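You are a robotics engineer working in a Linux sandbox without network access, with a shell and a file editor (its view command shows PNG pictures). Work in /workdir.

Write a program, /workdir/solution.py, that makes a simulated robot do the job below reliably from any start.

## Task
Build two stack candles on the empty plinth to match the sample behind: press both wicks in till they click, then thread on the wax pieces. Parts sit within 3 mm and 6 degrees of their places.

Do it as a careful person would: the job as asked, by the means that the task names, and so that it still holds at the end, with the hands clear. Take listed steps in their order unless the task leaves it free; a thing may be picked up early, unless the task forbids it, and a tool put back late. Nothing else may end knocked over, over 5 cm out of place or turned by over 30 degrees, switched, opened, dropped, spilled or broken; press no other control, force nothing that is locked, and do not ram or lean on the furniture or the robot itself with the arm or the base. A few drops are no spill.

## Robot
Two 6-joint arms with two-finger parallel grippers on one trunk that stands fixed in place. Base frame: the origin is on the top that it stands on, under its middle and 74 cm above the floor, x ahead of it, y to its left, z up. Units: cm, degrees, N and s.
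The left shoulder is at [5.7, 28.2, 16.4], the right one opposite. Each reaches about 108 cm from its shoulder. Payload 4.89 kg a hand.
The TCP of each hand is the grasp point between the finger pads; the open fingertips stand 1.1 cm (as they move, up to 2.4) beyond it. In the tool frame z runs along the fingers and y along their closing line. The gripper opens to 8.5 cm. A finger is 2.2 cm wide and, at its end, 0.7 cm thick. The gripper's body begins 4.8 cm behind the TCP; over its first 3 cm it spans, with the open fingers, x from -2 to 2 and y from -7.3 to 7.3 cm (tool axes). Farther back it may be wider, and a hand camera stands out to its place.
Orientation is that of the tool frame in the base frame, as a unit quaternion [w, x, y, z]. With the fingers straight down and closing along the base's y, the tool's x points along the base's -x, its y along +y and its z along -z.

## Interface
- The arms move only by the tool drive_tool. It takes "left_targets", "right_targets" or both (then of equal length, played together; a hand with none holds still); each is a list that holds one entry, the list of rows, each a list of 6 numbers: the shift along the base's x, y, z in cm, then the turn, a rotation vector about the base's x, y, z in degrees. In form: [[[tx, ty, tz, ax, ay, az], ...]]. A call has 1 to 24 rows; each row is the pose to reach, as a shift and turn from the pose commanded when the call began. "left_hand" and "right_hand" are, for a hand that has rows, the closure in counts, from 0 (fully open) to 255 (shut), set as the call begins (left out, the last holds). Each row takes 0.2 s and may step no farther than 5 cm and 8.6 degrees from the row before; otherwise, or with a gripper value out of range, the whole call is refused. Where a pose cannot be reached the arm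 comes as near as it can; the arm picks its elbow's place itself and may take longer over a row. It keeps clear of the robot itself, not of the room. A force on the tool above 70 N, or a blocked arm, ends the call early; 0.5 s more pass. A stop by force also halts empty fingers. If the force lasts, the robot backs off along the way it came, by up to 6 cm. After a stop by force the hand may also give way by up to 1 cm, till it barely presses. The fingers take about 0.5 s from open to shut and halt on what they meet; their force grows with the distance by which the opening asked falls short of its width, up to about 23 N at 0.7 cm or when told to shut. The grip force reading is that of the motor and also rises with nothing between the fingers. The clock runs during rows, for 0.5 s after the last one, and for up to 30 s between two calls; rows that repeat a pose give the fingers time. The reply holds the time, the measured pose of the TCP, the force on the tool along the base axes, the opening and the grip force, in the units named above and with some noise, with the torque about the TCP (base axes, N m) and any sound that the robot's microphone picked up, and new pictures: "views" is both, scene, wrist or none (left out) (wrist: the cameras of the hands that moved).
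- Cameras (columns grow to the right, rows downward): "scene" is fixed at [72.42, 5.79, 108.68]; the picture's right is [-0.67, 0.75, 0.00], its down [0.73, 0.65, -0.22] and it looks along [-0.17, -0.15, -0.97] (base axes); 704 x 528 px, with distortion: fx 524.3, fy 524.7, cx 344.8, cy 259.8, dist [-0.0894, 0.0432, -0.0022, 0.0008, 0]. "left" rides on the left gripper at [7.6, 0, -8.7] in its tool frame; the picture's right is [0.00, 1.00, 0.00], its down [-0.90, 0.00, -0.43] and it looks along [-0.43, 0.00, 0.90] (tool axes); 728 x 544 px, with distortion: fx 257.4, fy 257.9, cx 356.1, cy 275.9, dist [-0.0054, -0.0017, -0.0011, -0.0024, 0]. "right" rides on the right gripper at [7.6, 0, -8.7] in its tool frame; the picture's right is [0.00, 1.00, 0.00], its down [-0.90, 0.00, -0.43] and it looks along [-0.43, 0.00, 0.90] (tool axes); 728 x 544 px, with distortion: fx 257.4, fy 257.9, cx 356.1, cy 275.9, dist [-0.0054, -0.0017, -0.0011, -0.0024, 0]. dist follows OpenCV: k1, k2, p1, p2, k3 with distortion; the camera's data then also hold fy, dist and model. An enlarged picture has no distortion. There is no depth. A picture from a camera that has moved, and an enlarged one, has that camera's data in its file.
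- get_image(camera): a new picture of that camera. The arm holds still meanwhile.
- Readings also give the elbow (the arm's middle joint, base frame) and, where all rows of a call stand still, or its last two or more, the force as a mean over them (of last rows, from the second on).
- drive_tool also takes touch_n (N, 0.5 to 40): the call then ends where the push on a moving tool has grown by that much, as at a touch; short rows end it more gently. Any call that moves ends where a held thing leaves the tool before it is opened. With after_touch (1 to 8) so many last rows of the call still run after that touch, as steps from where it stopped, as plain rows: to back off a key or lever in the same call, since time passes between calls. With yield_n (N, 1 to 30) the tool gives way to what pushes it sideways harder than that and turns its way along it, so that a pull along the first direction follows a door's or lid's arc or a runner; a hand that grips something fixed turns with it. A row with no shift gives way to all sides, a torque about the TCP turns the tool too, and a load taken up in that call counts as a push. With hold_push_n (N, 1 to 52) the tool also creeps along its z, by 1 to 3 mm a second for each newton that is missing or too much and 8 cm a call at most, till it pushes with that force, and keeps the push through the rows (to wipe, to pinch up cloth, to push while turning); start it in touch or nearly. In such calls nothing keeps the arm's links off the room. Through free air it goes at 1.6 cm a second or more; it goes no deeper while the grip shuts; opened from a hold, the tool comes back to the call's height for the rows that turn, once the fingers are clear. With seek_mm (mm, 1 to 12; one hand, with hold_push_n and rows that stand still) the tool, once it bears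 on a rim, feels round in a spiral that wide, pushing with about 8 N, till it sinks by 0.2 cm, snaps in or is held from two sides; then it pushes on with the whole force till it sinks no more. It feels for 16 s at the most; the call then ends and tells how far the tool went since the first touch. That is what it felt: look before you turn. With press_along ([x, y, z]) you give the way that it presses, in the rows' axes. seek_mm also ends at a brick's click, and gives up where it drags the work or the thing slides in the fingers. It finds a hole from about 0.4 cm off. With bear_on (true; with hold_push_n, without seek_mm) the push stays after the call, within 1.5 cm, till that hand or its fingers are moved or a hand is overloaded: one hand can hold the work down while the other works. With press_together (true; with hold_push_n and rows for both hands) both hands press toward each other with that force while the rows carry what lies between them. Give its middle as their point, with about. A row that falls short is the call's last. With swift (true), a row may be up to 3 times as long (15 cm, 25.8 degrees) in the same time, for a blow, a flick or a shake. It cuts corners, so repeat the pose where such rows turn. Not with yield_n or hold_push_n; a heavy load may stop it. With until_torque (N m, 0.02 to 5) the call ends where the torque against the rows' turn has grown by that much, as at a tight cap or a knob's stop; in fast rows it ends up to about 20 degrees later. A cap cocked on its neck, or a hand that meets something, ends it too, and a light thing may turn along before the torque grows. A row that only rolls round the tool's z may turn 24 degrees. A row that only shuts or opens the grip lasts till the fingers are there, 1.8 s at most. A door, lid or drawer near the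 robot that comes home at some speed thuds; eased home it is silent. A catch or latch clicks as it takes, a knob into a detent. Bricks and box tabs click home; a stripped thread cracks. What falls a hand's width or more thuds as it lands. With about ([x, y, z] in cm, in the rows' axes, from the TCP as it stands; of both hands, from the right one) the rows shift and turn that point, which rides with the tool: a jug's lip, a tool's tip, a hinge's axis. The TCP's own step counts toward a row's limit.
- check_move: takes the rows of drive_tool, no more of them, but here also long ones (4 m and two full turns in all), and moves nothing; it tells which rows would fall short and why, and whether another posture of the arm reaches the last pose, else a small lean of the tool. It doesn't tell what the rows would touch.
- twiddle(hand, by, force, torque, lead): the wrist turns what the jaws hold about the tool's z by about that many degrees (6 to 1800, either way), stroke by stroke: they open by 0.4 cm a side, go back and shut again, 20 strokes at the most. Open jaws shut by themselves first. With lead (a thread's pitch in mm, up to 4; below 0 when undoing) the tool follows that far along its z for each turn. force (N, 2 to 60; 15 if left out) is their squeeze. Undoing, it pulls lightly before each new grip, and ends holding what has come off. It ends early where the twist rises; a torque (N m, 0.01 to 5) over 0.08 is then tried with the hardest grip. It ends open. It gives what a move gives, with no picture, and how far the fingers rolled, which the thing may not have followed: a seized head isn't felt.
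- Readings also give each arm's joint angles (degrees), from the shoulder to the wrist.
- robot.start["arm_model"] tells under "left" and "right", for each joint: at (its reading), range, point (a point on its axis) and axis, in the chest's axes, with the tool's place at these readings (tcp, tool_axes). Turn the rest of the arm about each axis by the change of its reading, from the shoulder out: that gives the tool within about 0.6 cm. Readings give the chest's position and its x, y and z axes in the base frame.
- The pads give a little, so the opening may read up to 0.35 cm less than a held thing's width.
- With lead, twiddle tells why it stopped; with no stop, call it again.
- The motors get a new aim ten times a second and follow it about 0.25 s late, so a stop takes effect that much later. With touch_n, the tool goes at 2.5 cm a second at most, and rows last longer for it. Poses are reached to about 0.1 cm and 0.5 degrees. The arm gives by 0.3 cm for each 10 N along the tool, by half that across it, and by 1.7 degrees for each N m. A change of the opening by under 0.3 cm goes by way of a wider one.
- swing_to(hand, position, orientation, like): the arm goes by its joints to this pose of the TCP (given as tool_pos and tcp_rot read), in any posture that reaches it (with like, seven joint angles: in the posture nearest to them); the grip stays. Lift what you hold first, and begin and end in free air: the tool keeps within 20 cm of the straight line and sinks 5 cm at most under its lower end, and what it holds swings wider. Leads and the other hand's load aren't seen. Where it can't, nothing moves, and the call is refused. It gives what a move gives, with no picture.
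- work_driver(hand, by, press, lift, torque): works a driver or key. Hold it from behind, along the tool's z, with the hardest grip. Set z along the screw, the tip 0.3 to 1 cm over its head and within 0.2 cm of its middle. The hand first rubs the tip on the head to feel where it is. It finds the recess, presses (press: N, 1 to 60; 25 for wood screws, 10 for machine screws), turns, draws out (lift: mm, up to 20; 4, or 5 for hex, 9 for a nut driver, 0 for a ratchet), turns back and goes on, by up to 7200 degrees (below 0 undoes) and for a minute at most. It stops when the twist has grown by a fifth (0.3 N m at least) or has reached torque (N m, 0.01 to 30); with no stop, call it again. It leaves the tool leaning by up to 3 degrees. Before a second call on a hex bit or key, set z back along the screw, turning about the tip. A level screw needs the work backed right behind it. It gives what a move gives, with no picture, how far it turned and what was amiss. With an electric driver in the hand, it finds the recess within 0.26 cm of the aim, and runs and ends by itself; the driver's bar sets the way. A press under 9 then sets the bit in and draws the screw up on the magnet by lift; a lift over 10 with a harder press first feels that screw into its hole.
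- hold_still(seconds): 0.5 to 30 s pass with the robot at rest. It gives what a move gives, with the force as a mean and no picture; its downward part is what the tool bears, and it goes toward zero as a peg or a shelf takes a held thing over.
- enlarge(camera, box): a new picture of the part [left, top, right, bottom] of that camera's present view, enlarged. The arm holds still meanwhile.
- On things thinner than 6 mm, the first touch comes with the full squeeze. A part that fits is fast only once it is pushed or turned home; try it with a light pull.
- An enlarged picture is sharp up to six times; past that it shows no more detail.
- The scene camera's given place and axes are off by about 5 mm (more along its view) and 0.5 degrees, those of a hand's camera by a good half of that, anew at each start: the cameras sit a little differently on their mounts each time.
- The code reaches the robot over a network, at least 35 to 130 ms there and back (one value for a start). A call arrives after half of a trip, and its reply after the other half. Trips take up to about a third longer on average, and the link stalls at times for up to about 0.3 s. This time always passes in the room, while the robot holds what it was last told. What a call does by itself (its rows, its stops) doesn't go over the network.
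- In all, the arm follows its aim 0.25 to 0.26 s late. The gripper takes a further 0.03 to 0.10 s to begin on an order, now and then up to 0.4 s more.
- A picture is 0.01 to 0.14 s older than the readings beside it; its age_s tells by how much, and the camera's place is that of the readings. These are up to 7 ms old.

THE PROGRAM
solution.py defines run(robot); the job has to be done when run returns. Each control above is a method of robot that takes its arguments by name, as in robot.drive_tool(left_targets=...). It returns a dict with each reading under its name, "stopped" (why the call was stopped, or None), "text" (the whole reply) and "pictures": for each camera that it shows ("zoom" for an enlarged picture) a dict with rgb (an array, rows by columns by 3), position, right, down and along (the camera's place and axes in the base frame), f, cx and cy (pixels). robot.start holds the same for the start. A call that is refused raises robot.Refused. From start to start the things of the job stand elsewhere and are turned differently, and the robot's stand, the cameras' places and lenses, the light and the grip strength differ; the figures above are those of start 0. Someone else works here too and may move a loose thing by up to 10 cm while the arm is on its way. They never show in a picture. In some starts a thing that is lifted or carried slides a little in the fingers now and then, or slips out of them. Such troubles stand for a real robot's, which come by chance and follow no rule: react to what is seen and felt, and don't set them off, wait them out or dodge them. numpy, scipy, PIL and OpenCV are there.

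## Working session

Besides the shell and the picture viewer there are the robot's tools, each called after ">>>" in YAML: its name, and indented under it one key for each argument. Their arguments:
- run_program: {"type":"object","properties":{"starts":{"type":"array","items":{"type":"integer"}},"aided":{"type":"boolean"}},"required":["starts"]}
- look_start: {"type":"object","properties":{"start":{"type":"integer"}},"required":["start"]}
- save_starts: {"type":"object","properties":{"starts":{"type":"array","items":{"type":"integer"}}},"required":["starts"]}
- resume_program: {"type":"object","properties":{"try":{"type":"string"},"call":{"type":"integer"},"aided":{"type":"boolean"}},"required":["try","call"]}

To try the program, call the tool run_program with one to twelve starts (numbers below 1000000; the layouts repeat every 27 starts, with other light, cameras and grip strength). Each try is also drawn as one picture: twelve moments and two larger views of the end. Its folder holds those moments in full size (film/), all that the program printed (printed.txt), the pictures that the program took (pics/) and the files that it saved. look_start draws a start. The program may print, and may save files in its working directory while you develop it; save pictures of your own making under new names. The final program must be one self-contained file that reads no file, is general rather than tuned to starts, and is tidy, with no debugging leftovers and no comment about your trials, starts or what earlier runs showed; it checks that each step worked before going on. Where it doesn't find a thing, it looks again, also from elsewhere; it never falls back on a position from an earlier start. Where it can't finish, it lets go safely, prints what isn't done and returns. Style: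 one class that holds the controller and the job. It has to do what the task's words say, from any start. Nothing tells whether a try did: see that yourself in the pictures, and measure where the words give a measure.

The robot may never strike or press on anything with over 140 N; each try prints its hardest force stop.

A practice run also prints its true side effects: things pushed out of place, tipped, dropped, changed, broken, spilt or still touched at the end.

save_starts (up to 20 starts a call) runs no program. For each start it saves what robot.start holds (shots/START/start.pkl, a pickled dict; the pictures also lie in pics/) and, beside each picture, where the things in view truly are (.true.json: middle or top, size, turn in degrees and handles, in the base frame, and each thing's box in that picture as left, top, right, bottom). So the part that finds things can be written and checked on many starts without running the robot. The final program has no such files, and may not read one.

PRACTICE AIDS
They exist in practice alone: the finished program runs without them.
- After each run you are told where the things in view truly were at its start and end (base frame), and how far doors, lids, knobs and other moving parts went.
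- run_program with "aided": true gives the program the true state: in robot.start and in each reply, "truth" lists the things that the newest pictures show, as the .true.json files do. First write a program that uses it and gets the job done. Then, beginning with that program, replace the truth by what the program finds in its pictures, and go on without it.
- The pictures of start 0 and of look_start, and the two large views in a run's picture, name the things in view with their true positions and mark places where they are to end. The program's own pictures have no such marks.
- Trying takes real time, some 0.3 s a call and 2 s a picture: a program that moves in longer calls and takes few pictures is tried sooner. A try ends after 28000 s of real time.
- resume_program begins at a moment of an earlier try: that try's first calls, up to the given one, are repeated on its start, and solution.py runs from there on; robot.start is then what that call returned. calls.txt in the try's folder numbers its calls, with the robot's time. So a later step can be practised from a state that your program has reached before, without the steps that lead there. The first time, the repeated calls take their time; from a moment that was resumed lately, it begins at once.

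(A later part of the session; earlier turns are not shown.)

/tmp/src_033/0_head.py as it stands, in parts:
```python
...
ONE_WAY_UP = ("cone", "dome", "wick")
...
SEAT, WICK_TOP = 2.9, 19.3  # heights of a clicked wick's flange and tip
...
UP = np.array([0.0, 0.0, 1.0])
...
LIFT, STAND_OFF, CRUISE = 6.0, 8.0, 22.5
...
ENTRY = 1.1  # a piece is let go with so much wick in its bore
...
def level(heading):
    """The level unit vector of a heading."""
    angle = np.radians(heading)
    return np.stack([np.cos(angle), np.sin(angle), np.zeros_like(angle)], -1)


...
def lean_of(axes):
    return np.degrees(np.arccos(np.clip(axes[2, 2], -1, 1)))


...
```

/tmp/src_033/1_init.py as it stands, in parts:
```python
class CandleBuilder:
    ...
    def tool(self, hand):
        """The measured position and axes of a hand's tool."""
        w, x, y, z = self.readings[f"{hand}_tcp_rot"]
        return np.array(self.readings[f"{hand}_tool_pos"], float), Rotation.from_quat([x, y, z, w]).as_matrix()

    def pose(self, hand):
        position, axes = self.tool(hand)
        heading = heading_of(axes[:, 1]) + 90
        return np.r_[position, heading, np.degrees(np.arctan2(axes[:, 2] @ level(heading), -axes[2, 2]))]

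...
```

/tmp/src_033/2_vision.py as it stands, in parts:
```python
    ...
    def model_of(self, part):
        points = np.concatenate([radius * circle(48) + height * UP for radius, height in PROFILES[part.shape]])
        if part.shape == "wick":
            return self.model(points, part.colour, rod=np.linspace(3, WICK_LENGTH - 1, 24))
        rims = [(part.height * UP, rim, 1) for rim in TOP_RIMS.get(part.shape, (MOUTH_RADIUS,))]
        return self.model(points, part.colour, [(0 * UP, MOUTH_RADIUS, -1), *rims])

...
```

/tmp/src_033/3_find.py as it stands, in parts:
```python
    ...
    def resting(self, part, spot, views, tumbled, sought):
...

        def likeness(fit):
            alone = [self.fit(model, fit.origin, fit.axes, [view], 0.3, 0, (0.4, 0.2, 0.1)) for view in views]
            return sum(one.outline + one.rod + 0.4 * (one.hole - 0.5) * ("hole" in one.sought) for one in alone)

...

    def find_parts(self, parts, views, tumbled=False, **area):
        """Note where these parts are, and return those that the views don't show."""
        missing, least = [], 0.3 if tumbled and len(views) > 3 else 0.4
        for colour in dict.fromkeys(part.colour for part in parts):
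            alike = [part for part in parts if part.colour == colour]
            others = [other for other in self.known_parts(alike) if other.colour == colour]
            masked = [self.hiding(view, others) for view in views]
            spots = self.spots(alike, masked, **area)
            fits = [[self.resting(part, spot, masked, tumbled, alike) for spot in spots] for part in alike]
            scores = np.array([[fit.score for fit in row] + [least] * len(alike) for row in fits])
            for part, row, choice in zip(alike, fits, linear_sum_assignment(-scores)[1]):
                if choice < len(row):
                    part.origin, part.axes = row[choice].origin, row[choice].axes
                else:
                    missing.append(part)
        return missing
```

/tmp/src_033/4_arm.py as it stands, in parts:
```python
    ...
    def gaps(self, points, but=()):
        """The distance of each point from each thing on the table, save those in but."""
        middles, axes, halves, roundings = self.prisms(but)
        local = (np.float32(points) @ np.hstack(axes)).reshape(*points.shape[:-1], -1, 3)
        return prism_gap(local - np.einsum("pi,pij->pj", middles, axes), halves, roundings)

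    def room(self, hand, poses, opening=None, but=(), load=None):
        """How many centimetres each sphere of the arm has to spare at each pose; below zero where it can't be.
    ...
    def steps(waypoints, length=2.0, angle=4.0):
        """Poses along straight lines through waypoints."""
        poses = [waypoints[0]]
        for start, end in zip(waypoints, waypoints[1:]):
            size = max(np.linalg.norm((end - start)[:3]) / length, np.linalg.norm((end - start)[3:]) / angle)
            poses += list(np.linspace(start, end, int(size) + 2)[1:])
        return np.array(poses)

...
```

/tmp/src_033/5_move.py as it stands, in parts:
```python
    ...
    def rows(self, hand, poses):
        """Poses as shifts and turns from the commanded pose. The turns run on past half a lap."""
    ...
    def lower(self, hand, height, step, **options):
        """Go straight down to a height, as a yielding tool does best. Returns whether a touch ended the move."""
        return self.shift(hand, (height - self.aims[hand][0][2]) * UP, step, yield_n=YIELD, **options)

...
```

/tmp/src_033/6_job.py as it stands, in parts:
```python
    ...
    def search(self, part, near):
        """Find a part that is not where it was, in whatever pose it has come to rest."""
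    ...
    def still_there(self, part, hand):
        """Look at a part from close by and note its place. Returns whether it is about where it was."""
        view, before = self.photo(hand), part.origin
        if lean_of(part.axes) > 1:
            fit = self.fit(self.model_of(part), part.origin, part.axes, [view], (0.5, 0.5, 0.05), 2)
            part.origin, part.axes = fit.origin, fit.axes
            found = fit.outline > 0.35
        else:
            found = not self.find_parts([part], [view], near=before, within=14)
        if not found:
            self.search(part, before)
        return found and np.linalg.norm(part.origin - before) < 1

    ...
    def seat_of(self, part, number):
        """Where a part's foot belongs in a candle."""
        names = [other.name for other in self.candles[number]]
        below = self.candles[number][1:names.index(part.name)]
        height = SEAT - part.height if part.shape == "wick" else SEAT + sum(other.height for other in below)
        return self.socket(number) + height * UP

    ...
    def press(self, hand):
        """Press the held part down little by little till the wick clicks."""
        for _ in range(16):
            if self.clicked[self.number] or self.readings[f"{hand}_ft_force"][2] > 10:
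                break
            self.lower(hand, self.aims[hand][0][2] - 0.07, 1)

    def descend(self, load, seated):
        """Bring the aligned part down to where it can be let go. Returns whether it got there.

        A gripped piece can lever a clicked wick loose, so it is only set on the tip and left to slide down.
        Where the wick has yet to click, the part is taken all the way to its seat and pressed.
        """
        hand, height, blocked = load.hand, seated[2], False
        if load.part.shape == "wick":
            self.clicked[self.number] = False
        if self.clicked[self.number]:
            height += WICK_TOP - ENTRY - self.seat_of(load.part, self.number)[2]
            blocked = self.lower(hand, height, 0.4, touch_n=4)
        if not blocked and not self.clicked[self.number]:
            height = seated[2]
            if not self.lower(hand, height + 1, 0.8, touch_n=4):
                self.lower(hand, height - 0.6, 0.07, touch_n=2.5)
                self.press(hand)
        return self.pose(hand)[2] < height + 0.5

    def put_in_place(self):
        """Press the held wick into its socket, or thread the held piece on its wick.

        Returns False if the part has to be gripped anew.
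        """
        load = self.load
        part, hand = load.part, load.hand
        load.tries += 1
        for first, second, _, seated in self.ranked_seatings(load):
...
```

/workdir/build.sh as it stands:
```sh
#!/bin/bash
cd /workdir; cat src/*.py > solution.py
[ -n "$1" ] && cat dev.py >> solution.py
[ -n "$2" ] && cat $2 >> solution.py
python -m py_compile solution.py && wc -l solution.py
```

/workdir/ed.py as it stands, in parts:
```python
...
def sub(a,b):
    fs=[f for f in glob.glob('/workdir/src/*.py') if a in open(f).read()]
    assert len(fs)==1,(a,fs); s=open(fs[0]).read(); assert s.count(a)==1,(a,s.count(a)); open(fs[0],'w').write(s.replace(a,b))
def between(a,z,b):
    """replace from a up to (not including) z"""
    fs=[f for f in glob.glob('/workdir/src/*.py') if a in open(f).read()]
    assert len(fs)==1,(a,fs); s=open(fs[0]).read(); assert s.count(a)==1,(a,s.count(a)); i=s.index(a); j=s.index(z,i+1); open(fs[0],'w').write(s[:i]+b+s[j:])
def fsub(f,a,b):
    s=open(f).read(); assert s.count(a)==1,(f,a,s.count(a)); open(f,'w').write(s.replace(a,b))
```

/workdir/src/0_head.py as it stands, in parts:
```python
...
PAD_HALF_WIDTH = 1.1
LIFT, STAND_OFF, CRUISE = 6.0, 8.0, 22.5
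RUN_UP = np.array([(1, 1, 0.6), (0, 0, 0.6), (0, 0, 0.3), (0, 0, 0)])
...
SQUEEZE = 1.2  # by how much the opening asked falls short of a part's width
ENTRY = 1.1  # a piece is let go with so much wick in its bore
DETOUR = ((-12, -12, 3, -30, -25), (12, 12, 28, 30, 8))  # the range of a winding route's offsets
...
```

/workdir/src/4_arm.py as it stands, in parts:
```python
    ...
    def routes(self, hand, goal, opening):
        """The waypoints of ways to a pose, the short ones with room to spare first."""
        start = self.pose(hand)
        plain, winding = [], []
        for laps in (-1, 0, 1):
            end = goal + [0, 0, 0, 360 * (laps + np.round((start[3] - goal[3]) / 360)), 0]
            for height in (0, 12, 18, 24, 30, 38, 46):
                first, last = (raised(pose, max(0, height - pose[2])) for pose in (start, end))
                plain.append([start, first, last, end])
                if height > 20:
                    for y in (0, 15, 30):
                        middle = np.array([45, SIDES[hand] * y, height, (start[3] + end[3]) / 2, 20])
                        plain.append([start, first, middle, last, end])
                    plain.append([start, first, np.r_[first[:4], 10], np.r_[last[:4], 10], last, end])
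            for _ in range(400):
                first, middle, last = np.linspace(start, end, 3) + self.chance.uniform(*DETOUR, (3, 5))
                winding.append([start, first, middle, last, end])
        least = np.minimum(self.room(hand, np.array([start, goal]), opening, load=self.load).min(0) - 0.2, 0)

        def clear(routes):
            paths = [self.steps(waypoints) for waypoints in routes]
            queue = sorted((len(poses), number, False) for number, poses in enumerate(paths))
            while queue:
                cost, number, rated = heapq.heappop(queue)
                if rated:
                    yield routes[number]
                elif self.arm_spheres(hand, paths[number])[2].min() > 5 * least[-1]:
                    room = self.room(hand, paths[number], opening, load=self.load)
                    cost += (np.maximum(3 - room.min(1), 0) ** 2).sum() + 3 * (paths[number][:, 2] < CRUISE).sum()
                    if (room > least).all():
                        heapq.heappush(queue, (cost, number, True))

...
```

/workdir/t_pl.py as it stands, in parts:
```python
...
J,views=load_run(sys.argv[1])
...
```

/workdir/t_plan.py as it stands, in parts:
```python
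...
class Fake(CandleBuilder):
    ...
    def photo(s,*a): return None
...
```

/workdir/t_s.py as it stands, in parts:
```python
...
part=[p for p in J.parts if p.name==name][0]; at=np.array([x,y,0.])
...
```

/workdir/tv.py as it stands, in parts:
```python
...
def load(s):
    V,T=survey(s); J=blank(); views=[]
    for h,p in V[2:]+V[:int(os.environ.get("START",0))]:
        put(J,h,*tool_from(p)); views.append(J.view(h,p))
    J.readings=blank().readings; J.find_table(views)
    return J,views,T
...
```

```bash
cd /workdir && cat ed.py; python - <<'EOF'
from ed import *
sub('ENTRY = 1.1  # a piece is let go with so much wick in its bore','ENTRY = 0.25  # a piece is let go with so much wick in the mouth of its bore')
sub('LIFT, STAND_OFF, CRUISE = 6.0, 8.0, 22.5','LIFT, STAND_OFF = 6.0, 8.0\nCRUISE, CARRY = 22.5, 12.0  # an empty hand goes high, a full one low, so that what slips does not fall far')
sub('''                plain.append([start, first, last, end])
                if height > 20:
''','''                plain.append([start, first, last, end])
                if height < min(end[2], 20):
                    for back in (0, 8):
                        below = end + np.r_[(first[2] - end[2]) * UP - back * level(end[3]), 0, 0]
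                        plain.append([start, first, below, end])
                if height > 20:
''')
sub('''                    cost += (np.maximum(3 - room.min(1), 0) ** 2).sum() + 3 * (paths[number][:, 2] < CRUISE).sum()
''','''                    heights = paths[number][:, 2]
                    cost += ((heights - CARRY).clip(0) / 4 if self.load else 3 * (heights < CRUISE)).sum()
                    cost += ((3 - room.min(1)).clip(0) ** 2).sum()
''')
between('''        hand, height, blocked = load.hand, seated[2], False''','''        return self.pose(hand)[2] < height + 0.5
''','''@@DESC@@''') if False else None
s=open('src/6_job.py').read()
a=s.index('        hand, height, blocked = load.hand, seated[2], False'); z=s.index('    def put_in_place')
s=s[:a]+'''        hand, height = load.hand, seated[2]
        if load.part.shape == "wick":
            self.clicked[self.number] = False
        if self.clicked[self.number]:
            if self.lower(hand, height + WICK_TOP - ENTRY - self.seat_of(load.part, self.number)[2], 0.3, touch_n=2.5):
                return False
        if self.clicked[self.number]:
            return True
        if not self.lower(hand, height + 1, 0.8, touch_n=4):
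            self.lower(hand, height - 0.6, 0.07, touch_n=2.5)
            self.press(hand)
        return self.pose(hand)[2] < height + 0.5

'''+s[z:]
a=s.index('        view, before = self.photo(hand), part.origin'); z=s.index('        if not found:\n            self.search(part, before)')
s=s[:a]+'''        view, before, toppled = self.photo(hand), part.origin, lean_of(part.axes) > 1
        found = not toppled and not self.find_parts([part], [view], near=before, within=14)
        if not found:
            fit = self.fit(self.model_of(part), before, part.axes, [view], (0.5, 0.5, 0.05), 2 * toppled)
            part.origin, part.axes = fit.origin, fit.axes
            found = fit.outline > (0.35 if toppled else 0.55)
'''+s[z:]
open('src/6_job.py','w').write(s)
s=open('src/3_find.py').read()
a=s.index('        def likeness(fit):'); z=s.index('    def find_parts')
s=s[:a]+'''        def alone(fit):
            return [self.fit(model, fit.origin, fit.axes, [view], 0.3, 0, (0.4, 0.2, 0.1)) for view in views]

        def likeness(fit):
            return sum(one.outline + one.rod + 0.4 * (one.hole - 0.5) * ("hole" in one.sought) for one in alone(fit))

        def score_of(fit):
            if part.shape == "wick":
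                return min(fit.outline + 0.15, fit.rod + 0.1)
            return max(fit.outline, (fit.outline + fit.hole) / 2)

        fit, score = fits[0], max(map(score_of, fits))
        if tumbled:
            fit = max(fits, key=likeness)
            score = max(score, np.median([score_of(one) for one in alone(fit)]) - 0.1)
        if part.shape not in ONE_WAY_UP and lean_of(fit.axes) > 90:
            fit.origin, fit.axes = fit.origin + part.height * fit.axes[:, 2], fit.axes * [1, -1, -1]
        fit.score = score * (self.gaps(fit.origin + fit.axes[:, 2] * part.height / 2, sought).min() > 0.3)
        return fit

'''+s[z:]
open('src/3_find.py','w').write(s)
EOF
./build.sh dev; awk 'length>120' src/*.py; python t_s.py runs/034_start2 "purple drum" 46.9 -44.8 266 273; cat t_plan.py
```

```text
import glob
def sub(a,b):
    fs=[f for f in glob.glob('/workdir/src/*.py') if a in open(f).read()]
    assert len(fs)==1,(a,fs); s=open(fs[0]).read(); assert s.count(a)==1,(a,s.count(a)); open(fs[0],'w').write(s.replace(a,b))
def between(a,z,b):
    """replace from a up to (not including) z"""
    fs=[f for f in glob.glob('/workdir/src/*.py') if a in open(f).read()]
    assert len(fs)==1,(a,fs); s=open(fs[0]).read(); assert s.count(a)==1,(a,s.count(a)); i=s.index(a); j=s.index(z,i+1); open(fs[0],'w').write(s[:i]+b+s[j:])
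def fsub(f,a,b):
    s=open(f).read(); assert s.count(a)==1,(f,a,s.count(a)); open(f,'w').write(s.replace(a,b))
1409 solution.py
spots [[ 47. -45.   0.]]
[ 47. -45.   0.] [ 47.19 -44.85  -0.  ] 0 0.6070096122378646 0.37579254332031253 0.3580198460187103 0.0
[ 46.92 -45.2   -0.  ] 0.62 0.73 0.0
[ 47.26 -44.92   0.  ] 0.62 0.79 0.0
[ 47.11 -44.65  -0.  ] 0.73 0.76 0.0
# offline planner test with a kinematic fake robot and true poses
from tv import *
class Fake(CandleBuilder):
    def ask(s,c,**a):
        if c=='check_move': return {'text':'every row is in reach'}
        h=[k[:-8] for k in a if k.endswith('_targets')][0]; rows=np.array(a[h+'_targets'][0]); s.nrows+=len(rows)
        r0=np.r_[np.zeros((1,6)),rows]; d=np.diff(r0,axis=0)
        assert len(rows)<=24 and np.linalg.norm(d[:,:3],axis=1).max()<5 and np.linalg.norm(d[:,3:],axis=1).max()<8.6,d.round(1)
        p,R=s.tool(h); w=None; st=None
        if h+'_hand' in a:
            w=8.5*(1-a[h+'_hand']/255)
            if s.last_grasp and np.linalg.norm(p-s.last_grasp.pose[:3])<1: w=max(w,s.last_grasp.width)
        if a.get('touch_n')==2.5: rows[-1,2]+=.6; s.clicked[s.number]=True; st='as was asked'
        if a.get('touch_n')==2: rows[-1,2]+=2; st='as was asked'
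        put(s,h,p+rows[-1,:3],Rotation.from_rotvec(rows[-1,3:],degrees=True).as_matrix()@R,w); return {'stopped':st}
    def photo(s,*a): return None
    def still_there(s,*a): return True
    def holds_well(s,v): return s.load.usual
    def measure_seat(s,p,v): return s.seat_of(p,s.number)
    def check_seated(s,p,v=()): p.placed=True; p.origin=s.seat_of(p,s.number); p.axes=np.eye(3)
    def search(s,p,near):
        assert p.origin is not None,'unseen'
        if lean_of(p.axes)<25: p.axes=np.eye(3); p.origin=p.origin*[1,1,0]
    def grasp(s,*a,**k): s.last_grasp=super().grasp(*a,**k); return s.last_grasp
    def ranked_grasps(s,p):
        r=super().ranked_grasps(p)
        if r: g=r[0]; s.log.append([g.hand[0] if g.usual else g.hand[0].upper(),s.room(g.hand,s.steps([g.high,g.near,g.pose,raised(g.pose,LIFT)],1.5),g.opening,[p]).min(),9])
        else: raise AssertionError('no grasp')
        return r
    def put_in_place(s):
        r=s.seatings(s.load); s.log[-1][2]=-np.log(-max(r)[0]/4) if r else -9; return super().put_in_place()
    def routes(s,h,b,opening):
        for w in super().routes(h,b,opening):
            s.worst=min(s.worst,s.room(h,s.steps(w),opening,load=s.load).min()); yield w
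import os
def world(s):
    f=f'/tmp/world{s}.pkl'
    if not os.path.exists(f):
        J,views,T=load(s); J.calibrate(views); J.find_sample(views); J.find_plinth(views); J.find_parts(J.find_parts(J.parts,views),views,True)
        pickle.dump({k:v for k,v in vars(J).items() if k!='robot'},open(f,'wb'))
    J=Fake(blank().robot); vars(J).update(pickle.load(open(f,'rb'))); J.nrows=0; J.log=[]; J.last_grasp=None; J.worst=9
    for h in SIDES: p=mirrored(PARKED,h); put(J,h,p[:3],tool_axes(p)); J.aims[h]=J.tool(h); J.readings[h+'_ft_force']=[0,0,0]
    return J
if __name__=='__main__':
  for s in eval(sys.argv[1]):
    J=world(s); t0=time.time()
    steps=[(part, number) for number, candle in enumerate(J.candles) for part in candle]
    try:
        for part,J.number in sorted(steps,key=lambda st:J.seat_of(*st)[2]): J.install(part)
        for h in SIDES: J.park(h)
        msg='ok'
    except (RuntimeError,AssertionError) as e: msg=f'FAIL {part.name} {part.origin} {e}'
    print(s-27,msg,''.join(l[0] for l in J.log),'grasp',np.sort([l[1] for l in J.log])[:3].round(1),'seat',np.sort([l[2] for l in J.log])[:3].round(1),'route %.1f'%J.worst,J.nrows,'rows %.0fs'%(time.time()-t0),flush=True)
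```

```bash
cd /workdir; rm -f /tmp/world*.pkl; export OMP_NUM_THREADS=1 OPENBLAS_NUM_THREADS=1; (python t_plan.py "range(27,41)" > /tmp/p1.txt 2>&1 &) ; timeout 570 python t_plan.py "range(41,54)" > /tmp/p2.txt 2>&1; sleep 5; cat /tmp/p1.txt /tmp/p2.txt
```

```text
Trouble with the green disc: the green disc met something above its seat
Trouble with the green disc: the green disc met something above its seat
Trouble with the green disc: the green disc met something above its seat
Trouble with the green disc: the green disc met something above its seat
Trouble with the green disc: the green disc met something above its seat
Trouble with the green disc: the green disc met something above its seat
Trouble with the green disc: the green disc met something above its seat
Trouble with the green disc: the green disc met something above its seat
Trouble with the orange drum: the orange drum met something above its seat
Trouble with the orange drum: the orange drum met something above its seat
Trouble with the orange drum: the orange drum met something above its seat
Trouble with the orange drum: the orange drum met something above its seat
Trouble with the orange drum: the orange drum met something above its seat
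Trouble with the orange drum: the orange drum met something above its seat
Trouble with the orange drum: the orange drum met something above its seat
Trouble with the orange drum: the orange drum met something above its seat
Trouble with the pink ball: the pink ball met something above its seat
Trouble with the pink ball: the pink ball met something above its seat
Trouble with the pink ball: the pink ball met something above its seat
Trouble with the pink ball: the pink ball met something above its seat
Trouble with the pink ball: the pink ball met something above its seat
Trouble with the pink ball: the pink ball met something above its seat
Trouble with the pink ball: the pink ball met something above its seat
Trouble with the pink ball: the pink ball met something above its seat
Trouble with the pink spindle: the pink spindle met something above its seat
Trouble with the pink spindle: the pink spindle met something above its seat
Trouble with the pink spindle: the pink spindle met something above its seat
Trouble with the pink spindle: the pink spindle met something above its seat
Trouble with the pink spindle: the pink spindle met something above its seat
Trouble with the pink spindle: the pink spindle met something above its seat
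Trouble with the pink spindle: the pink spindle met something above its seat
Trouble with the pink spindle: the pink spindle met something above its seat
Trouble with the yellow spindle: the yellow spindle met something above its seat
Trouble with the yellow spindle: the yellow spindle met something above its seat
Trouble with the yellow spindle: the yellow spindle met something above its seat
Trouble with the yellow spindle: the yellow spindle met something above its seat
Trouble with the yellow spindle: the yellow spindle met something above its seat
Trouble with the yellow spindle: the yellow spindle met something above its seat
Trouble with the yellow spindle: the yellow spindle met something above its seat
Trouble with the yellow spindle: the yellow spindle met something above its seat
Trouble with the blue disc: the blue disc met something above its seat
Trouble with the blue disc: the blue disc met something above its seat
Trouble with the blue disc: the blue disc met something above its seat
Trouble with the blue disc: the blue disc met something above its seat
Trouble with the blue disc: the blue disc met something above its seat
Trouble with the blue disc: the blue disc met something above its seat
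Trouble with the blue disc: the blue disc met something above its seat
Trouble with the blue disc: the blue disc met something above its seat
Trouble with the green cone: the green cone met something above its seat
Trouble with the green cone: the green cone met something above its seat
Trouble with the green cone: the green cone met something above its seat
Trouble with the green cone: the green cone met something above its seat
Trouble with the green cone: the green cone met something above its seat
Trouble with the green cone: the green cone met something above its seat
Trouble with the green cone: the green cone met something above its seat
Trouble with the green cone: the green cone met something above its seat
Trouble with the purple drum: the purple drum met something above its seat
Trouble with the purple drum: the purple drum met something above its seat
Trouble with the purple drum: the purple drum met something above its seat
Trouble with the purple drum: the purple drum met something above its seat
Trouble with the purple drum: the purple drum met something above its seat
Trouble with the purple drum: the purple drum met something above its seat
Trouble with the purple drum: the purple drum met something above its seat
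Trouble with the purple drum: the purple drum met something above its seat
Trouble with the yellow ball: the yellow ball met something above its seat
Trouble with the yellow ball: the yellow ball met something above its seat
Trouble with the yellow ball: the yellow ball met something above its seat
Trouble with the yellow ball: the yellow ball met something above its seat
Trouble with the yellow ball: the yellow ball met something above its seat
Trouble with the yellow ball: the yellow ball met something above its seat
Trouble with the yellow ball: the yellow ball met something above its seat
Trouble with the yellow ball: the yellow ball met something above its seat
Trouble with the orange cone: the orange cone met something above its seat
Trouble with the orange cone: the orange cone met something above its seat
Trouble with the orange cone: the orange cone met something above its seat
Trouble with the orange cone: the orange cone met something above its seat
Trouble with the orange cone: the orange cone met something above its seat
Trouble with the orange cone: the orange cone met something above its seat
Trouble with the orange cone: the orange cone met something above its seat
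Trouble with the orange cone: the orange cone met something above its seat
Trouble with the cream dome: the cream dome met something above its seat
Trouble with the cream dome: the cream dome met something above its seat
Trouble with the cream dome: the cream dome met something above its seat
Trouble with the cream dome: the cream dome met something above its seat
Trouble with the cream dome: the cream dome met something above its seat
Trouble with the cream dome: the cream dome met something above its seat
Trouble with the cream dome: the cream dome met something above its seat
Trouble with the cream dome: the cream dome met something above its seat
Trouble with the purple dome: the purple dome met something above its seat
Trouble with the purple dome: the purple dome met something above its seat
Trouble with the purple dome: the purple dome met something above its seat
Trouble with the purple dome: the purple dome met something above its seat
Trouble with the purple dome: the purple dome met something above its seat
Trouble with the purple dome: the purple dome met something above its seat
Trouble with the purple dome: the purple dome met something above its seat
Trouble with the purple dome: the purple dome met something above its seat
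0 ok rrrlrrrlrlrrlrrlrllrrlrrlrlrrrlrrlrlll grasp [0.9 1.  1.5] seat [0.6 0.6 0.6] route 0.0 6388 rows 80s
Trouble with the green disc: the green disc met something above its seat
Trouble with the green disc: the green disc met something above its seat
Trouble with the green disc: the green disc met something above its seat
Trouble with the green disc: the green disc met something above its seat
Trouble with the green disc: the green disc met something above its seat
Trouble with the green disc: the green disc met something above its seat
Trouble with the green disc: the green disc met something above its seat
Trouble with the green disc: the green disc met something above its seat
Trouble with the orange drum: the orange drum met something above its seat
Trouble with the orange drum: the orange drum met something above its seat
Trouble with the orange drum: the orange drum met something above its seat
Trouble with the orange drum: the orange drum met something above its seat
Trouble with the orange drum: the orange drum met something above its seat
Trouble with the orange drum: the orange drum met something above its seat
Trouble with the orange drum: the orange drum met something above its seat
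Trouble with the orange drum: the orange drum met something above its seat
Trouble with the pink ball: the pink ball met something above its seat
Trouble with the pink ball: the pink ball met something above its seat
Trouble with the pink ball: the pink ball met something above its seat
Trouble with the pink ball: the pink ball met something above its seat
Trouble with the pink ball: the pink ball met something above its seat
Trouble with the pink ball: the pink ball met something above its seat
Trouble with the pink ball: the pink ball met something above its seat
Trouble with the pink ball: the pink ball met something above its seat
Trouble with the pink spindle: the pink spindle met something above its seat
Trouble with the pink spindle: the pink spindle met something above its seat
Trouble with the pink spindle: the pink spindle met something above its seat
Trouble with the pink spindle: the pink spindle met something above its seat
Trouble with the pink spindle: the pink spindle met something above its seat
Trouble with the pink spindle: the pink spindle met something above its seat
Trouble with the pink spindle: the pink spindle met something above its seat
Trouble with the pink spindle: the pink spindle met something above its seat
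Trouble with the yellow spindle: the yellow spindle met something above its seat
Trouble with the yellow spindle: the yellow spindle met something above its seat
Trouble with the yellow spindle: the yellow spindle met something above its seat
Trouble with the yellow spindle: the yellow spindle met something above its seat
Trouble with the yellow spindle: the yellow spindle met something above its seat
Trouble with the yellow spindle: the yellow spindle met something above its seat
Trouble with the yellow spindle: the yellow spindle met something above its seat
Trouble with the yellow spindle: the yellow spindle met something above its seat
Trouble with the blue disc: the blue disc met something above its seat
Trouble with the blue disc: the blue disc met something above its seat
Trouble with the blue disc: the blue disc met something above its seat
Trouble with the blue disc: the blue disc met something above its seat
Trouble with the blue disc: the blue disc met something above its seat
Trouble with the blue disc: the blue disc met something above its seat
Trouble with the blue disc: the blue disc met something above its seat
Trouble with the blue disc: the blue disc met something above its seat
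Trouble with the green cone: the green cone met something above its seat
Trouble with the green cone: the green cone met something above its seat
Trouble with the green cone: the green cone met something above its seat
Trouble with the green cone: the green cone met something above its seat
Trouble with the green cone: the green cone met something above its seat
Trouble with the green cone: the green cone met something above its seat
Trouble with the green cone: the green cone met something above its seat
Trouble with the green cone: the green cone met something above its seat
Trouble with the purple drum: the purple drum met something above its seat
Trouble with the purple drum: the purple drum met something above its seat
Trouble with the purple drum: the purple drum met something above its seat
Trouble with the purple drum: the purple drum met something above its seat
Trouble with the purple drum: the purple drum met something above its seat
Trouble with the purple drum: the purple drum met something above its seat
Trouble with the purple drum: the purple drum met something above its seat
Trouble with the purple drum: the purple drum met something above its seat
Trouble with the yellow ball: the yellow ball met something above its seat
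Trouble with the yellow ball: the yellow ball met something above its seat
Trouble with the yellow ball: the yellow ball met something above its seat
Trouble with the yellow ball: the yellow ball met something above its seat
Trouble with the yellow ball: the yellow ball met something above its seat
Trouble with the yellow ball: the yellow ball met something above its seat
Trouble with the yellow ball: the yellow ball met something above its seat
Trouble with the yellow ball: the yellow ball met something above its seat
Trouble with the orange cone: the orange cone met something above its seat
Trouble with the orange cone: the orange cone met something above its seat
Trouble with the orange cone: the orange cone met something above its seat
Trouble with the orange cone: the orange cone met something above its seat
Trouble with the orange cone: the orange cone met something above its seat
Trouble with the orange cone: the orange cone met something above its seat
Trouble with the orange cone: the orange cone met something above its seat
Trouble with the orange cone: the orange cone met something above its seat
Trouble with the cream dome: the cream dome met something above its seat
Trouble with the cream dome: the cream dome met something above its seat
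Trouble with the cream dome: the cream dome met something above its seat
Trouble with the cream dome: the cream dome met something above its seat
Trouble with the cream dome: the cream dome met something above its seat
Trouble with the cream dome: the cream dome met something above its seat
Trouble with the cream dome: the cream dome met something above its seat
Trouble with the cream dome: the cream dome met something above its seat
Trouble with the purple dome: the purple dome met something above its seat
Trouble with the purple dome: the purple dome met something above its seat
Trouble with the purple dome: the purple dome met something above its seat
Trouble with the purple dome: the purple dome met something above its seat
Trouble with the purple dome: the purple dome met something above its seat
Trouble with the purple dome: the purple dome met something above its seat
Trouble with the purple dome: the purple dome met something above its seat
Trouble with the purple dome: the purple dome met something above its seat
1 ok rrrrllrrrlrrrrrlLrrrrrllrlrrlrrrrrlrrll grasp [0.1 0.9 1.3] seat [0.4 0.5 0.5] route 0.0 6147 rows 75s
Trouble with the orange drum: the orange drum met something above its seat
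Trouble with the orange drum: the orange drum met something above its seat
Trouble with the orange drum: the orange drum met something above its seat
Trouble with the orange drum: the orange drum met something above its seat
Trouble with the orange drum: the orange drum met something above its seat
Trouble with the orange drum: the orange drum met something above its seat
Trouble with the orange drum: the orange drum met something above its seat
< truncated lines 202-1155 >
...dome met something above its seat
Trouble with the cream dome: the cream dome met something above its seat
Trouble with the cream dome: the cream dome met something above its seat
Trouble with the cream dome: the cream dome met something above its seat
Trouble with the cream dome: the cream dome met something above its seat
18 ok rrlrrrlrrlrrrllrrlrlrlrrlrrlrrlrrlrrll grasp [0.8 1.1 1.1] seat [1.1 1.2 1.2] route 0.0 6459 rows 59s
Trouble with the orange drum: the orange drum met something above its seat
Trouble with the orange drum: the orange drum met something above its seat
Trouble with the orange drum: the orange drum met something above its seat
Trouble with the orange drum: the orange drum met something above its seat
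Trouble with the orange drum: the orange drum met something above its seat
Trouble with the orange drum: the orange drum met something above its seat
Trouble with the orange drum: the orange drum met something above its seat
Trouble with the orange drum: the orange drum met something above its seat
Trouble with the green disc: the green disc met something above its seat
Trouble with the green disc: the green disc met something above its seat
Trouble with the green disc: the green disc met something above its seat
Trouble with the green disc: the green disc met something above its seat
Trouble with the green disc: the green disc met something above its seat
Trouble with the green disc: the green disc met something above its seat
Trouble with the green disc: the green disc met something above its seat
Trouble with the green disc: the green disc met something above its seat
Trouble with the pink ball: the pink ball met something above its seat
Trouble with the pink ball: the pink ball met something above its seat
Trouble with the pink ball: the pink ball met something above its seat
Trouble with the pink ball: the pink ball met something above its seat
Trouble with the pink ball: the pink ball met something above its seat
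Trouble with the pink ball: the pink ball met something above its seat
Trouble with the pink ball: the pink ball met something above its seat
Trouble with the pink ball: the pink ball met something above its seat
Trouble with the pink spindle: the pink spindle met something above its seat
Trouble with the pink spindle: the pink spindle met something above its seat
Trouble with the pink spindle: the pink spindle met something above its seat
Trouble with the pink spindle: the pink spindle met something above its seat
Trouble with the pink spindle: the pink spindle met something above its seat
Trouble with the pink spindle: the pink spindle met something above its seat
Trouble with the pink spindle: the pink spindle met something above its seat
Trouble with the pink spindle: the pink spindle met something above its seat
Trouble with the yellow spindle: the yellow spindle met something above its seat
Trouble with the yellow spindle: the yellow spindle met something above its seat
Trouble with the yellow spindle: the yellow spindle met something above its seat
Trouble with the yellow spindle: the yellow spindle met something above its seat
Trouble with the yellow spindle: the yellow spindle met something above its seat
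Trouble with the yellow spindle: the yellow spindle met something above its seat
Trouble with the yellow spindle: the yellow spindle met something above its seat
Trouble with the yellow spindle: the yellow spindle met something above its seat
Trouble with the blue disc: the blue disc met something above its seat
Trouble with the blue disc: the blue disc met something above its seat
Trouble with the blue disc: the blue disc met something above its seat
Trouble with the blue disc: the blue disc met something above its seat
Trouble with the blue disc: the blue disc met something above its seat
Trouble with the blue disc: the blue disc met something above its seat
Trouble with the blue disc: the blue disc met something above its seat
Trouble with the blue disc: the blue disc met something above its seat
Trouble with the green cone: the green cone met something above its seat
Trouble with the green cone: the green cone met something above its seat
Trouble with the green cone: the green cone met something above its seat
Trouble with the green cone: the green cone met something above its seat
Trouble with the green cone: the green cone met something above its seat
Trouble with the green cone: the green cone met something above its seat
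Trouble with the green cone: the green cone met something above its seat
Trouble with the green cone: the green cone met something above its seat
Trouble with the purple drum: the purple drum met something above its seat
Trouble with the purple drum: the purple drum met something above its seat
Trouble with the purple drum: the purple drum met something above its seat
Trouble with the purple drum: the purple drum met something above its seat
Trouble with the purple drum: the purple drum met something above its seat
Trouble with the purple drum: the purple drum met something above its seat
Trouble with the purple drum: the purple drum met something above its seat
Trouble with the purple drum: the purple drum met something above its seat
Trouble with the yellow ball: the yellow ball met something above its seat
Trouble with the yellow ball: the yellow ball met something above its seat
Trouble with the yellow ball: the yellow ball met something above its seat
Trouble with the yellow ball: the yellow ball met something above its seat
Trouble with the yellow ball: the yellow ball met something above its seat
Trouble with the yellow ball: the yellow ball met something above its seat
Trouble with the yellow ball: the yellow ball met something above its seat
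Trouble with the yellow ball: the yellow ball met something above its seat
Trouble with the orange cone: the orange cone met something above its seat
Trouble with the orange cone: the orange cone met something above its seat
Trouble with the orange cone: the orange cone met something above its seat
Trouble with the orange cone: the orange cone met something above its seat
Trouble with the orange cone: the orange cone met something above its seat
Trouble with the orange cone: the orange cone met something above its seat
Trouble with the orange cone: the orange cone met something above its seat
Trouble with the orange cone: the orange cone met something above its seat
Trouble with the purple dome: the purple dome met something above its seat
Trouble with the purple dome: the purple dome met something above its seat
Trouble with the purple dome: the purple dome met something above its seat
Trouble with the purple dome: the purple dome met something above its seat
Trouble with the purple dome: the purple dome met something above its seat
Trouble with the purple dome: the purple dome met something above its seat
Trouble with the purple dome: the purple dome met something above its seat
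Trouble with the purple dome: the purple dome met something above its seat
Trouble with the cream dome: the cream dome met something above its seat
Trouble with the cream dome: the cream dome met something above its seat
Trouble with the cream dome: the cream dome met something above its seat
Trouble with the cream dome: the cream dome met something above its seat
Trouble with the cream dome: the cream dome met something above its seat
Trouble with the cream dome: the cream dome met something above its seat
Trouble with the cream dome: the cream dome met something above its seat
Trouble with the cream dome: the cream dome met something above its seat
19 ok rrlrllrllrrrlllrllrlLllLlrlrrllllllrllrr grasp [0.5 1.2 1.2] seat [0.5 0.5 0.5] route 0.0 6356 rows 70s
Trouble with the orange drum: the orange drum met something above its seat
Trouble with the orange drum: the orange drum met something above its seat
Trouble with the orange drum: the orange drum met something above its seat
Trouble with the orange drum: the orange drum met something above its seat
Trouble with the orange drum: the orange drum met something above its seat
Trouble with the orange drum: the orange drum met something above its seat
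Trouble with the orange drum: the orange drum met something above its seat
Trouble with the orange drum: the orange drum met something above its seat
Trouble with the green disc: the green disc met something above its seat
Trouble with the green disc: the green disc met something above its seat
Trouble with the green disc: the green disc met something above its seat
Trouble with the green disc: the green disc met something above its seat
Trouble with the green disc: the green disc met something above its seat
Trouble with the green disc: the green disc met something above its seat
Trouble with the green disc: the green disc met something above its seat
Trouble with the green disc: the green disc met something above its seat
Trouble with the pink ball: the pink ball met something above its seat
Trouble with the pink ball: the pink ball met something above its seat
Trouble with the pink ball: the pink ball met something above its seat
Trouble with the pink ball: the pink ball met something above its seat
Trouble with the pink ball: the pink ball met something above its seat
Trouble with the pink ball: the pink ball met something above its seat
Trouble with the pink ball: the pink ball met something above its seat
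Trouble with the pink ball: the pink ball met something above its seat
Trouble with the pink spindle: the pink spindle met something above its seat
Trouble with the pink spindle: the pink spindle met something above its seat
Trouble with the pink spindle: the pink spindle met something above its seat
Trouble with the pink spindle: the pink spindle met something above its seat
Trouble with the pink spindle: the pink spindle met something above its seat
Trouble with the pink spindle: the pink spindle met something above its seat
Trouble with the pink spindle: the pink spindle met something above its seat
Trouble with the pink spindle: the pink spindle met something above its seat
Trouble with the yellow spindle: the yellow spindle met something above its seat
Trouble with the yellow spindle: the yellow spindle met something above its seat
Trouble with the yellow spindle: the yellow spindle met something above its seat
Trouble with the yellow spindle: the yellow spindle met something above its seat
Trouble with the yellow spindle: the yellow spindle met something above its seat
Trouble with the yellow spindle: the yellow spindle met something above its seat
Trouble with the yellow spindle: the yellow spindle met something above its seat
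Trouble with the yellow spindle: the yellow spindle met something above its seat
Trouble with the blue disc: the blue disc met something above its seat
Trouble with the blue disc: the blue disc met something above its seat
Trouble with the blue disc: the blue disc met something above its seat
Trouble with the blue disc: the blue disc met something above its seat
Trouble with the blue disc: the blue disc met something above its seat
Trouble with the blue disc: the blue disc met something above its seat
Trouble with the blue disc: the blue disc met something above its seat
Trouble with the blue disc: the blue disc met something above its seat
Trouble with the green cone: the green cone met something above its seat
Trouble with the green cone: the green cone met something above its seat
Trouble with the green cone: the green cone met something above its seat
Trouble with the green cone: the green cone met something above its seat
Trouble with the green cone: the green cone met something above its seat
Trouble with the green cone: the green cone met something above its seat
Trouble with the green cone: the green cone met something above its seat
Trouble with the green cone: the green cone met something above its seat
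Trouble with the purple drum: the purple drum met something above its seat
Trouble with the purple drum: the purple drum met something above its seat
Trouble with the purple drum: the purple drum met something above its seat
Trouble with the purple drum: the purple drum met something above its seat
Trouble with the purple drum: the purple drum met something above its seat
Trouble with the purple drum: the purple drum met something above its seat
Trouble with the purple drum: the purple drum met something above its seat
Trouble with the purple drum: the purple drum met something above its seat
Trouble with the yellow ball: the yellow ball met something above its seat
Trouble with the yellow ball: the yellow ball met something above its seat
Trouble with the yellow ball: the yellow ball met something above its seat
Trouble with the yellow ball: the yellow ball met something above its seat
Trouble with the yellow ball: the yellow ball met something above its seat
Trouble with the yellow ball: the yellow ball met something above its seat
Trouble with the yellow ball: the yellow ball met something above its seat
Trouble with the yellow ball: the yellow ball met something above its seat
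Trouble with the orange cone: the orange cone met something above its seat
Trouble with the orange cone: the orange cone met something above its seat
Trouble with the orange cone: the orange cone met something above its seat
Trouble with the orange cone: the orange cone met something above its seat
Trouble with the orange cone: the orange cone met something above its seat
Trouble with the orange cone: the orange cone met something above its seat
Trouble with the orange cone: the orange cone met something above its seat
Trouble with the orange cone: the orange cone met something above its seat
Trouble with the purple dome: the purple dome met something above its seat
Trouble with the purple dome: the purple dome met something above its seat
Trouble with the purple dome: the purple dome met something above its seat
Trouble with the purple dome: the purple dome met something above its seat
Trouble with the purple dome: the purple dome met something above its seat
Trouble with the purple dome: the purple dome met something above its seat
Trouble with the purple dome: the purple dome met something above its seat
Trouble with the purple dome: the purple dome met something above its seat
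Trouble with the cream dome: the cream dome met something above its seat
Trouble with the cream dome: the cream dome met something above its seat
Trouble with the cream dome: the cream dome met something above its seat
Trouble with the cream dome: the cream dome met something above its seat
Trouble with the cream dome: the cream dome met something above its seat
Trouble with the cream dome: the cream dome met something above its seat
Trouble with the cream dome: the cream dome met something above its seat
Trouble with the cream dome: the cream dome met something above its seat
20 ok rrrllrlrrlrrlrrlrrrllrlrrllrrrlrrllrlr grasp [0.7 1.  1.2] seat [1.1 1.1 1.2] route 0.0 6502 rows 57s
```

```bash
cd /workdir && pkill -f t_plan.py; python - <<'EOF'
from ed import *
fsub('t_plan.py',"if a.get('touch_n')==2.5: rows","if s.load and 'yield_n' not in a: s.high+=list(s.tool(h)[0][2]+rows[:,2])\n        if a.get('touch_n')==2.5 and abs(rows[0,2])<.1: rows")
fsub('t_plan.py',"J.worst=9\n","J.worst=9; J.high=[]\n")
fsub('t_plan.py',"J.nrows,'rows","'carry rows <13: %d >18: %d'%((np.array(J.high)<13).sum(),(np.array(J.high)>18).sum()),J.nrows,'rows")
fsub('t_plan.py',"s.worst=min(s.worst,s.room(h,s.steps(w),opening,load=s.load).min()); yield w","s.worst=min(s.worst,s.room(h,s.steps(w),opening,load=s.load).min()); yield w")
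EOF
export OMP_NUM_THREADS=1 OPENBLAS_NUM_THREADS=1; (python t_plan.py "range(27,41)" > /tmp/p1.txt 2>&1 &) ; timeout 570 python t_plan.py "range(41,54)" > /tmp/p2.txt 2>&1; sleep 20; cat /tmp/p1.txt /tmp/p2.txt | uniq | head -50
```

```text
0 ok rrrrrrrllrrrrr grasp [1.8 2.  2.4] seat [3.5 3.7 3.7] route 0.3 carry rows <13: 226 >18: 132 1083 rows 9s
1 ok rrrlrrrrrrrrrr grasp [1.3 2.5 3.2] seat [3.7 3.7 4.2] route 1.0 carry rows <13: 245 >18: 132 1089 rows 8s
2 ok lrrrrrrrrrrrll grasp [2. 2. 2.] seat [2.7 3.7 3.7] route 2.1 carry rows <13: 220 >18: 132 1103 rows 9s
3 ok rrrrrrrllrrrrr grasp [0.  0.3 0.9] seat [1.8 2.4 3.7] route -0.5 carry rows <13: 209 >18: 132 1029 rows 10s
4 ok lrrrllllrrrrrr grasp [1.8 1.8 2.5] seat [3.3 3.7 3.7] route 1.1 carry rows <13: 235 >18: 132 1088 rows 10s
5 ok llrrrrlrrrrrrr grasp [1.7 2.  2.2] seat [2.8 2.8 2.9] route 0.0 carry rows <13: 189 >18: 182 1157 rows 9s
6 ok rrlrrrrrrrrrlr grasp [1.3 1.6 1.7] seat [2.9 3.5 3.7] route 2.5 carry rows <13: 231 >18: 132 1095 rows 10s
7 ok rllrllllllllll grasp [1.2 1.9 2.4] seat [0.5 0.5 0.8] route 1.2 carry rows <13: 194 >18: 157 1098 rows 12s
8 ok lrrrlllllllllr grasp [0.  1.8 1.9] seat [3.1 3.5 3.6] route 0.9 carry rows <13: 224 >18: 147 1097 rows 13s
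9 ok llrllrrrrrrrrr grasp [1.2 1.9 2.3] seat [2.7 3.7 3.7] route 1.6 carry rows <13: 233 >18: 132 1089 rows 9s
10 ok rrlllrllllllll grasp [1.  1.2 1.5] seat [2.4 2.6 2.8] route 0.1 carry rows <13: 184 >18: 165 1102 rows 12s
11 ok rrrrrrrrrrrrrr grasp [0.8 1.5 2. ] seat [2.2 2.2 2.6] route 1.2 carry rows <13: 258 >18: 132 1058 rows 11s
12 ok lllllllllrrrrr grasp [1.3 1.3 1.6] seat [3.4 3.4 3.7] route 1.7 carry rows <13: 219 >18: 135 1050 rows 10s
14 ok llrlllllllllll grasp [0.7 1.  1.2] seat [2.1 2.5 2.6] route 0.5 carry rows <13: 180 >18: 185 1057 rows 9s
15 ok lrrrrrrrrrrrrr grasp [0.4 1.9 2.3] seat [2.7 2.9 2.9] route -0.6 carry rows <13: 221 >18: 132 1040 rows 8s
16 ok lrrrrrrrrrrrrr grasp [1.2 1.3 1.8] seat [3.  3.2 3.5] route 0.2 carry rows <13: 216 >18: 147 1061 rows 12s
17 ok lrrrlllllrrrrr grasp [2.4 2.6 2.9] seat [3.2 3.3 3.7] route 0.5 carry rows <13: 203 >18: 147 1083 rows 9s
18 ok rrllllllllllll grasp [1.9 2.3 2.3] seat [3.2 3.3 3.3] route 0.0 carry rows <13: 226 >18: 133 1072 rows 10s
19 ok rrllllllllllll grasp [0.5 1.3 1.6] seat [1.7 1.8 2.2] route 1.9 carry rows <13: 208 >18: 147 1035 rows 9s
20 ok rrrrrrrrrrrrrr grasp [1.  1.  2.5] seat [3.2 3.7 3.7] route 0.9 carry rows <13: 226 >18: 145 1041 rows 10s
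21 ok lrlllllllrrrrr grasp [1.2 2.1 2.2] seat [2.6 3.  3.2] route 0.2 carry rows <13: 190 >18: 172 1128 rows 11s
22 ok llllllllllllll grasp [1.4 1.9 2.5] seat [2.4 2.5 2.8] route 2.0 carry rows <13: 209 >18: 132 1000 rows 8s
23 ok lllrrrrlrrrrrr grasp [1.  2.3 2.4] seat [1.8 2.9 3.7] route 1.0 carry rows <13: 230 >18: 132 1084 rows 9s
24 ok rrrllrrrrrrrrr grasp [0.9 1.9 2.3] seat [3.7 3.7 4. ] route 0.3 carry rows <13: 242 >18: 132 1069 rows 9s
25 ok rrrrrrrrrrrrrr grasp [1.4 2.7 2.7] seat [2.  2.1 3. ] route 1.5 carry rows <13: 242 >18: 132 1053 rows 9s
26 ok rrrrrrrrrrrrrr grasp [1.6 2.  2.9] seat [3.7 3.7 4.5] route 2.2 carry rows <13: 220 >18: 132 1020 rows 8s
```

```bash
cd /workdir && tail -1 /tmp/p1.txt; ./build.sh dev; cp -r src /tmp/src_035
```

```text
13 ok llrllrllllllrr grasp [1.4 1.6 2. ] seat [3.5 3.7 3.7] route 2.2 carry rows <13: 225 >18: 132 1110 rows 10s
1409 solution.py
```

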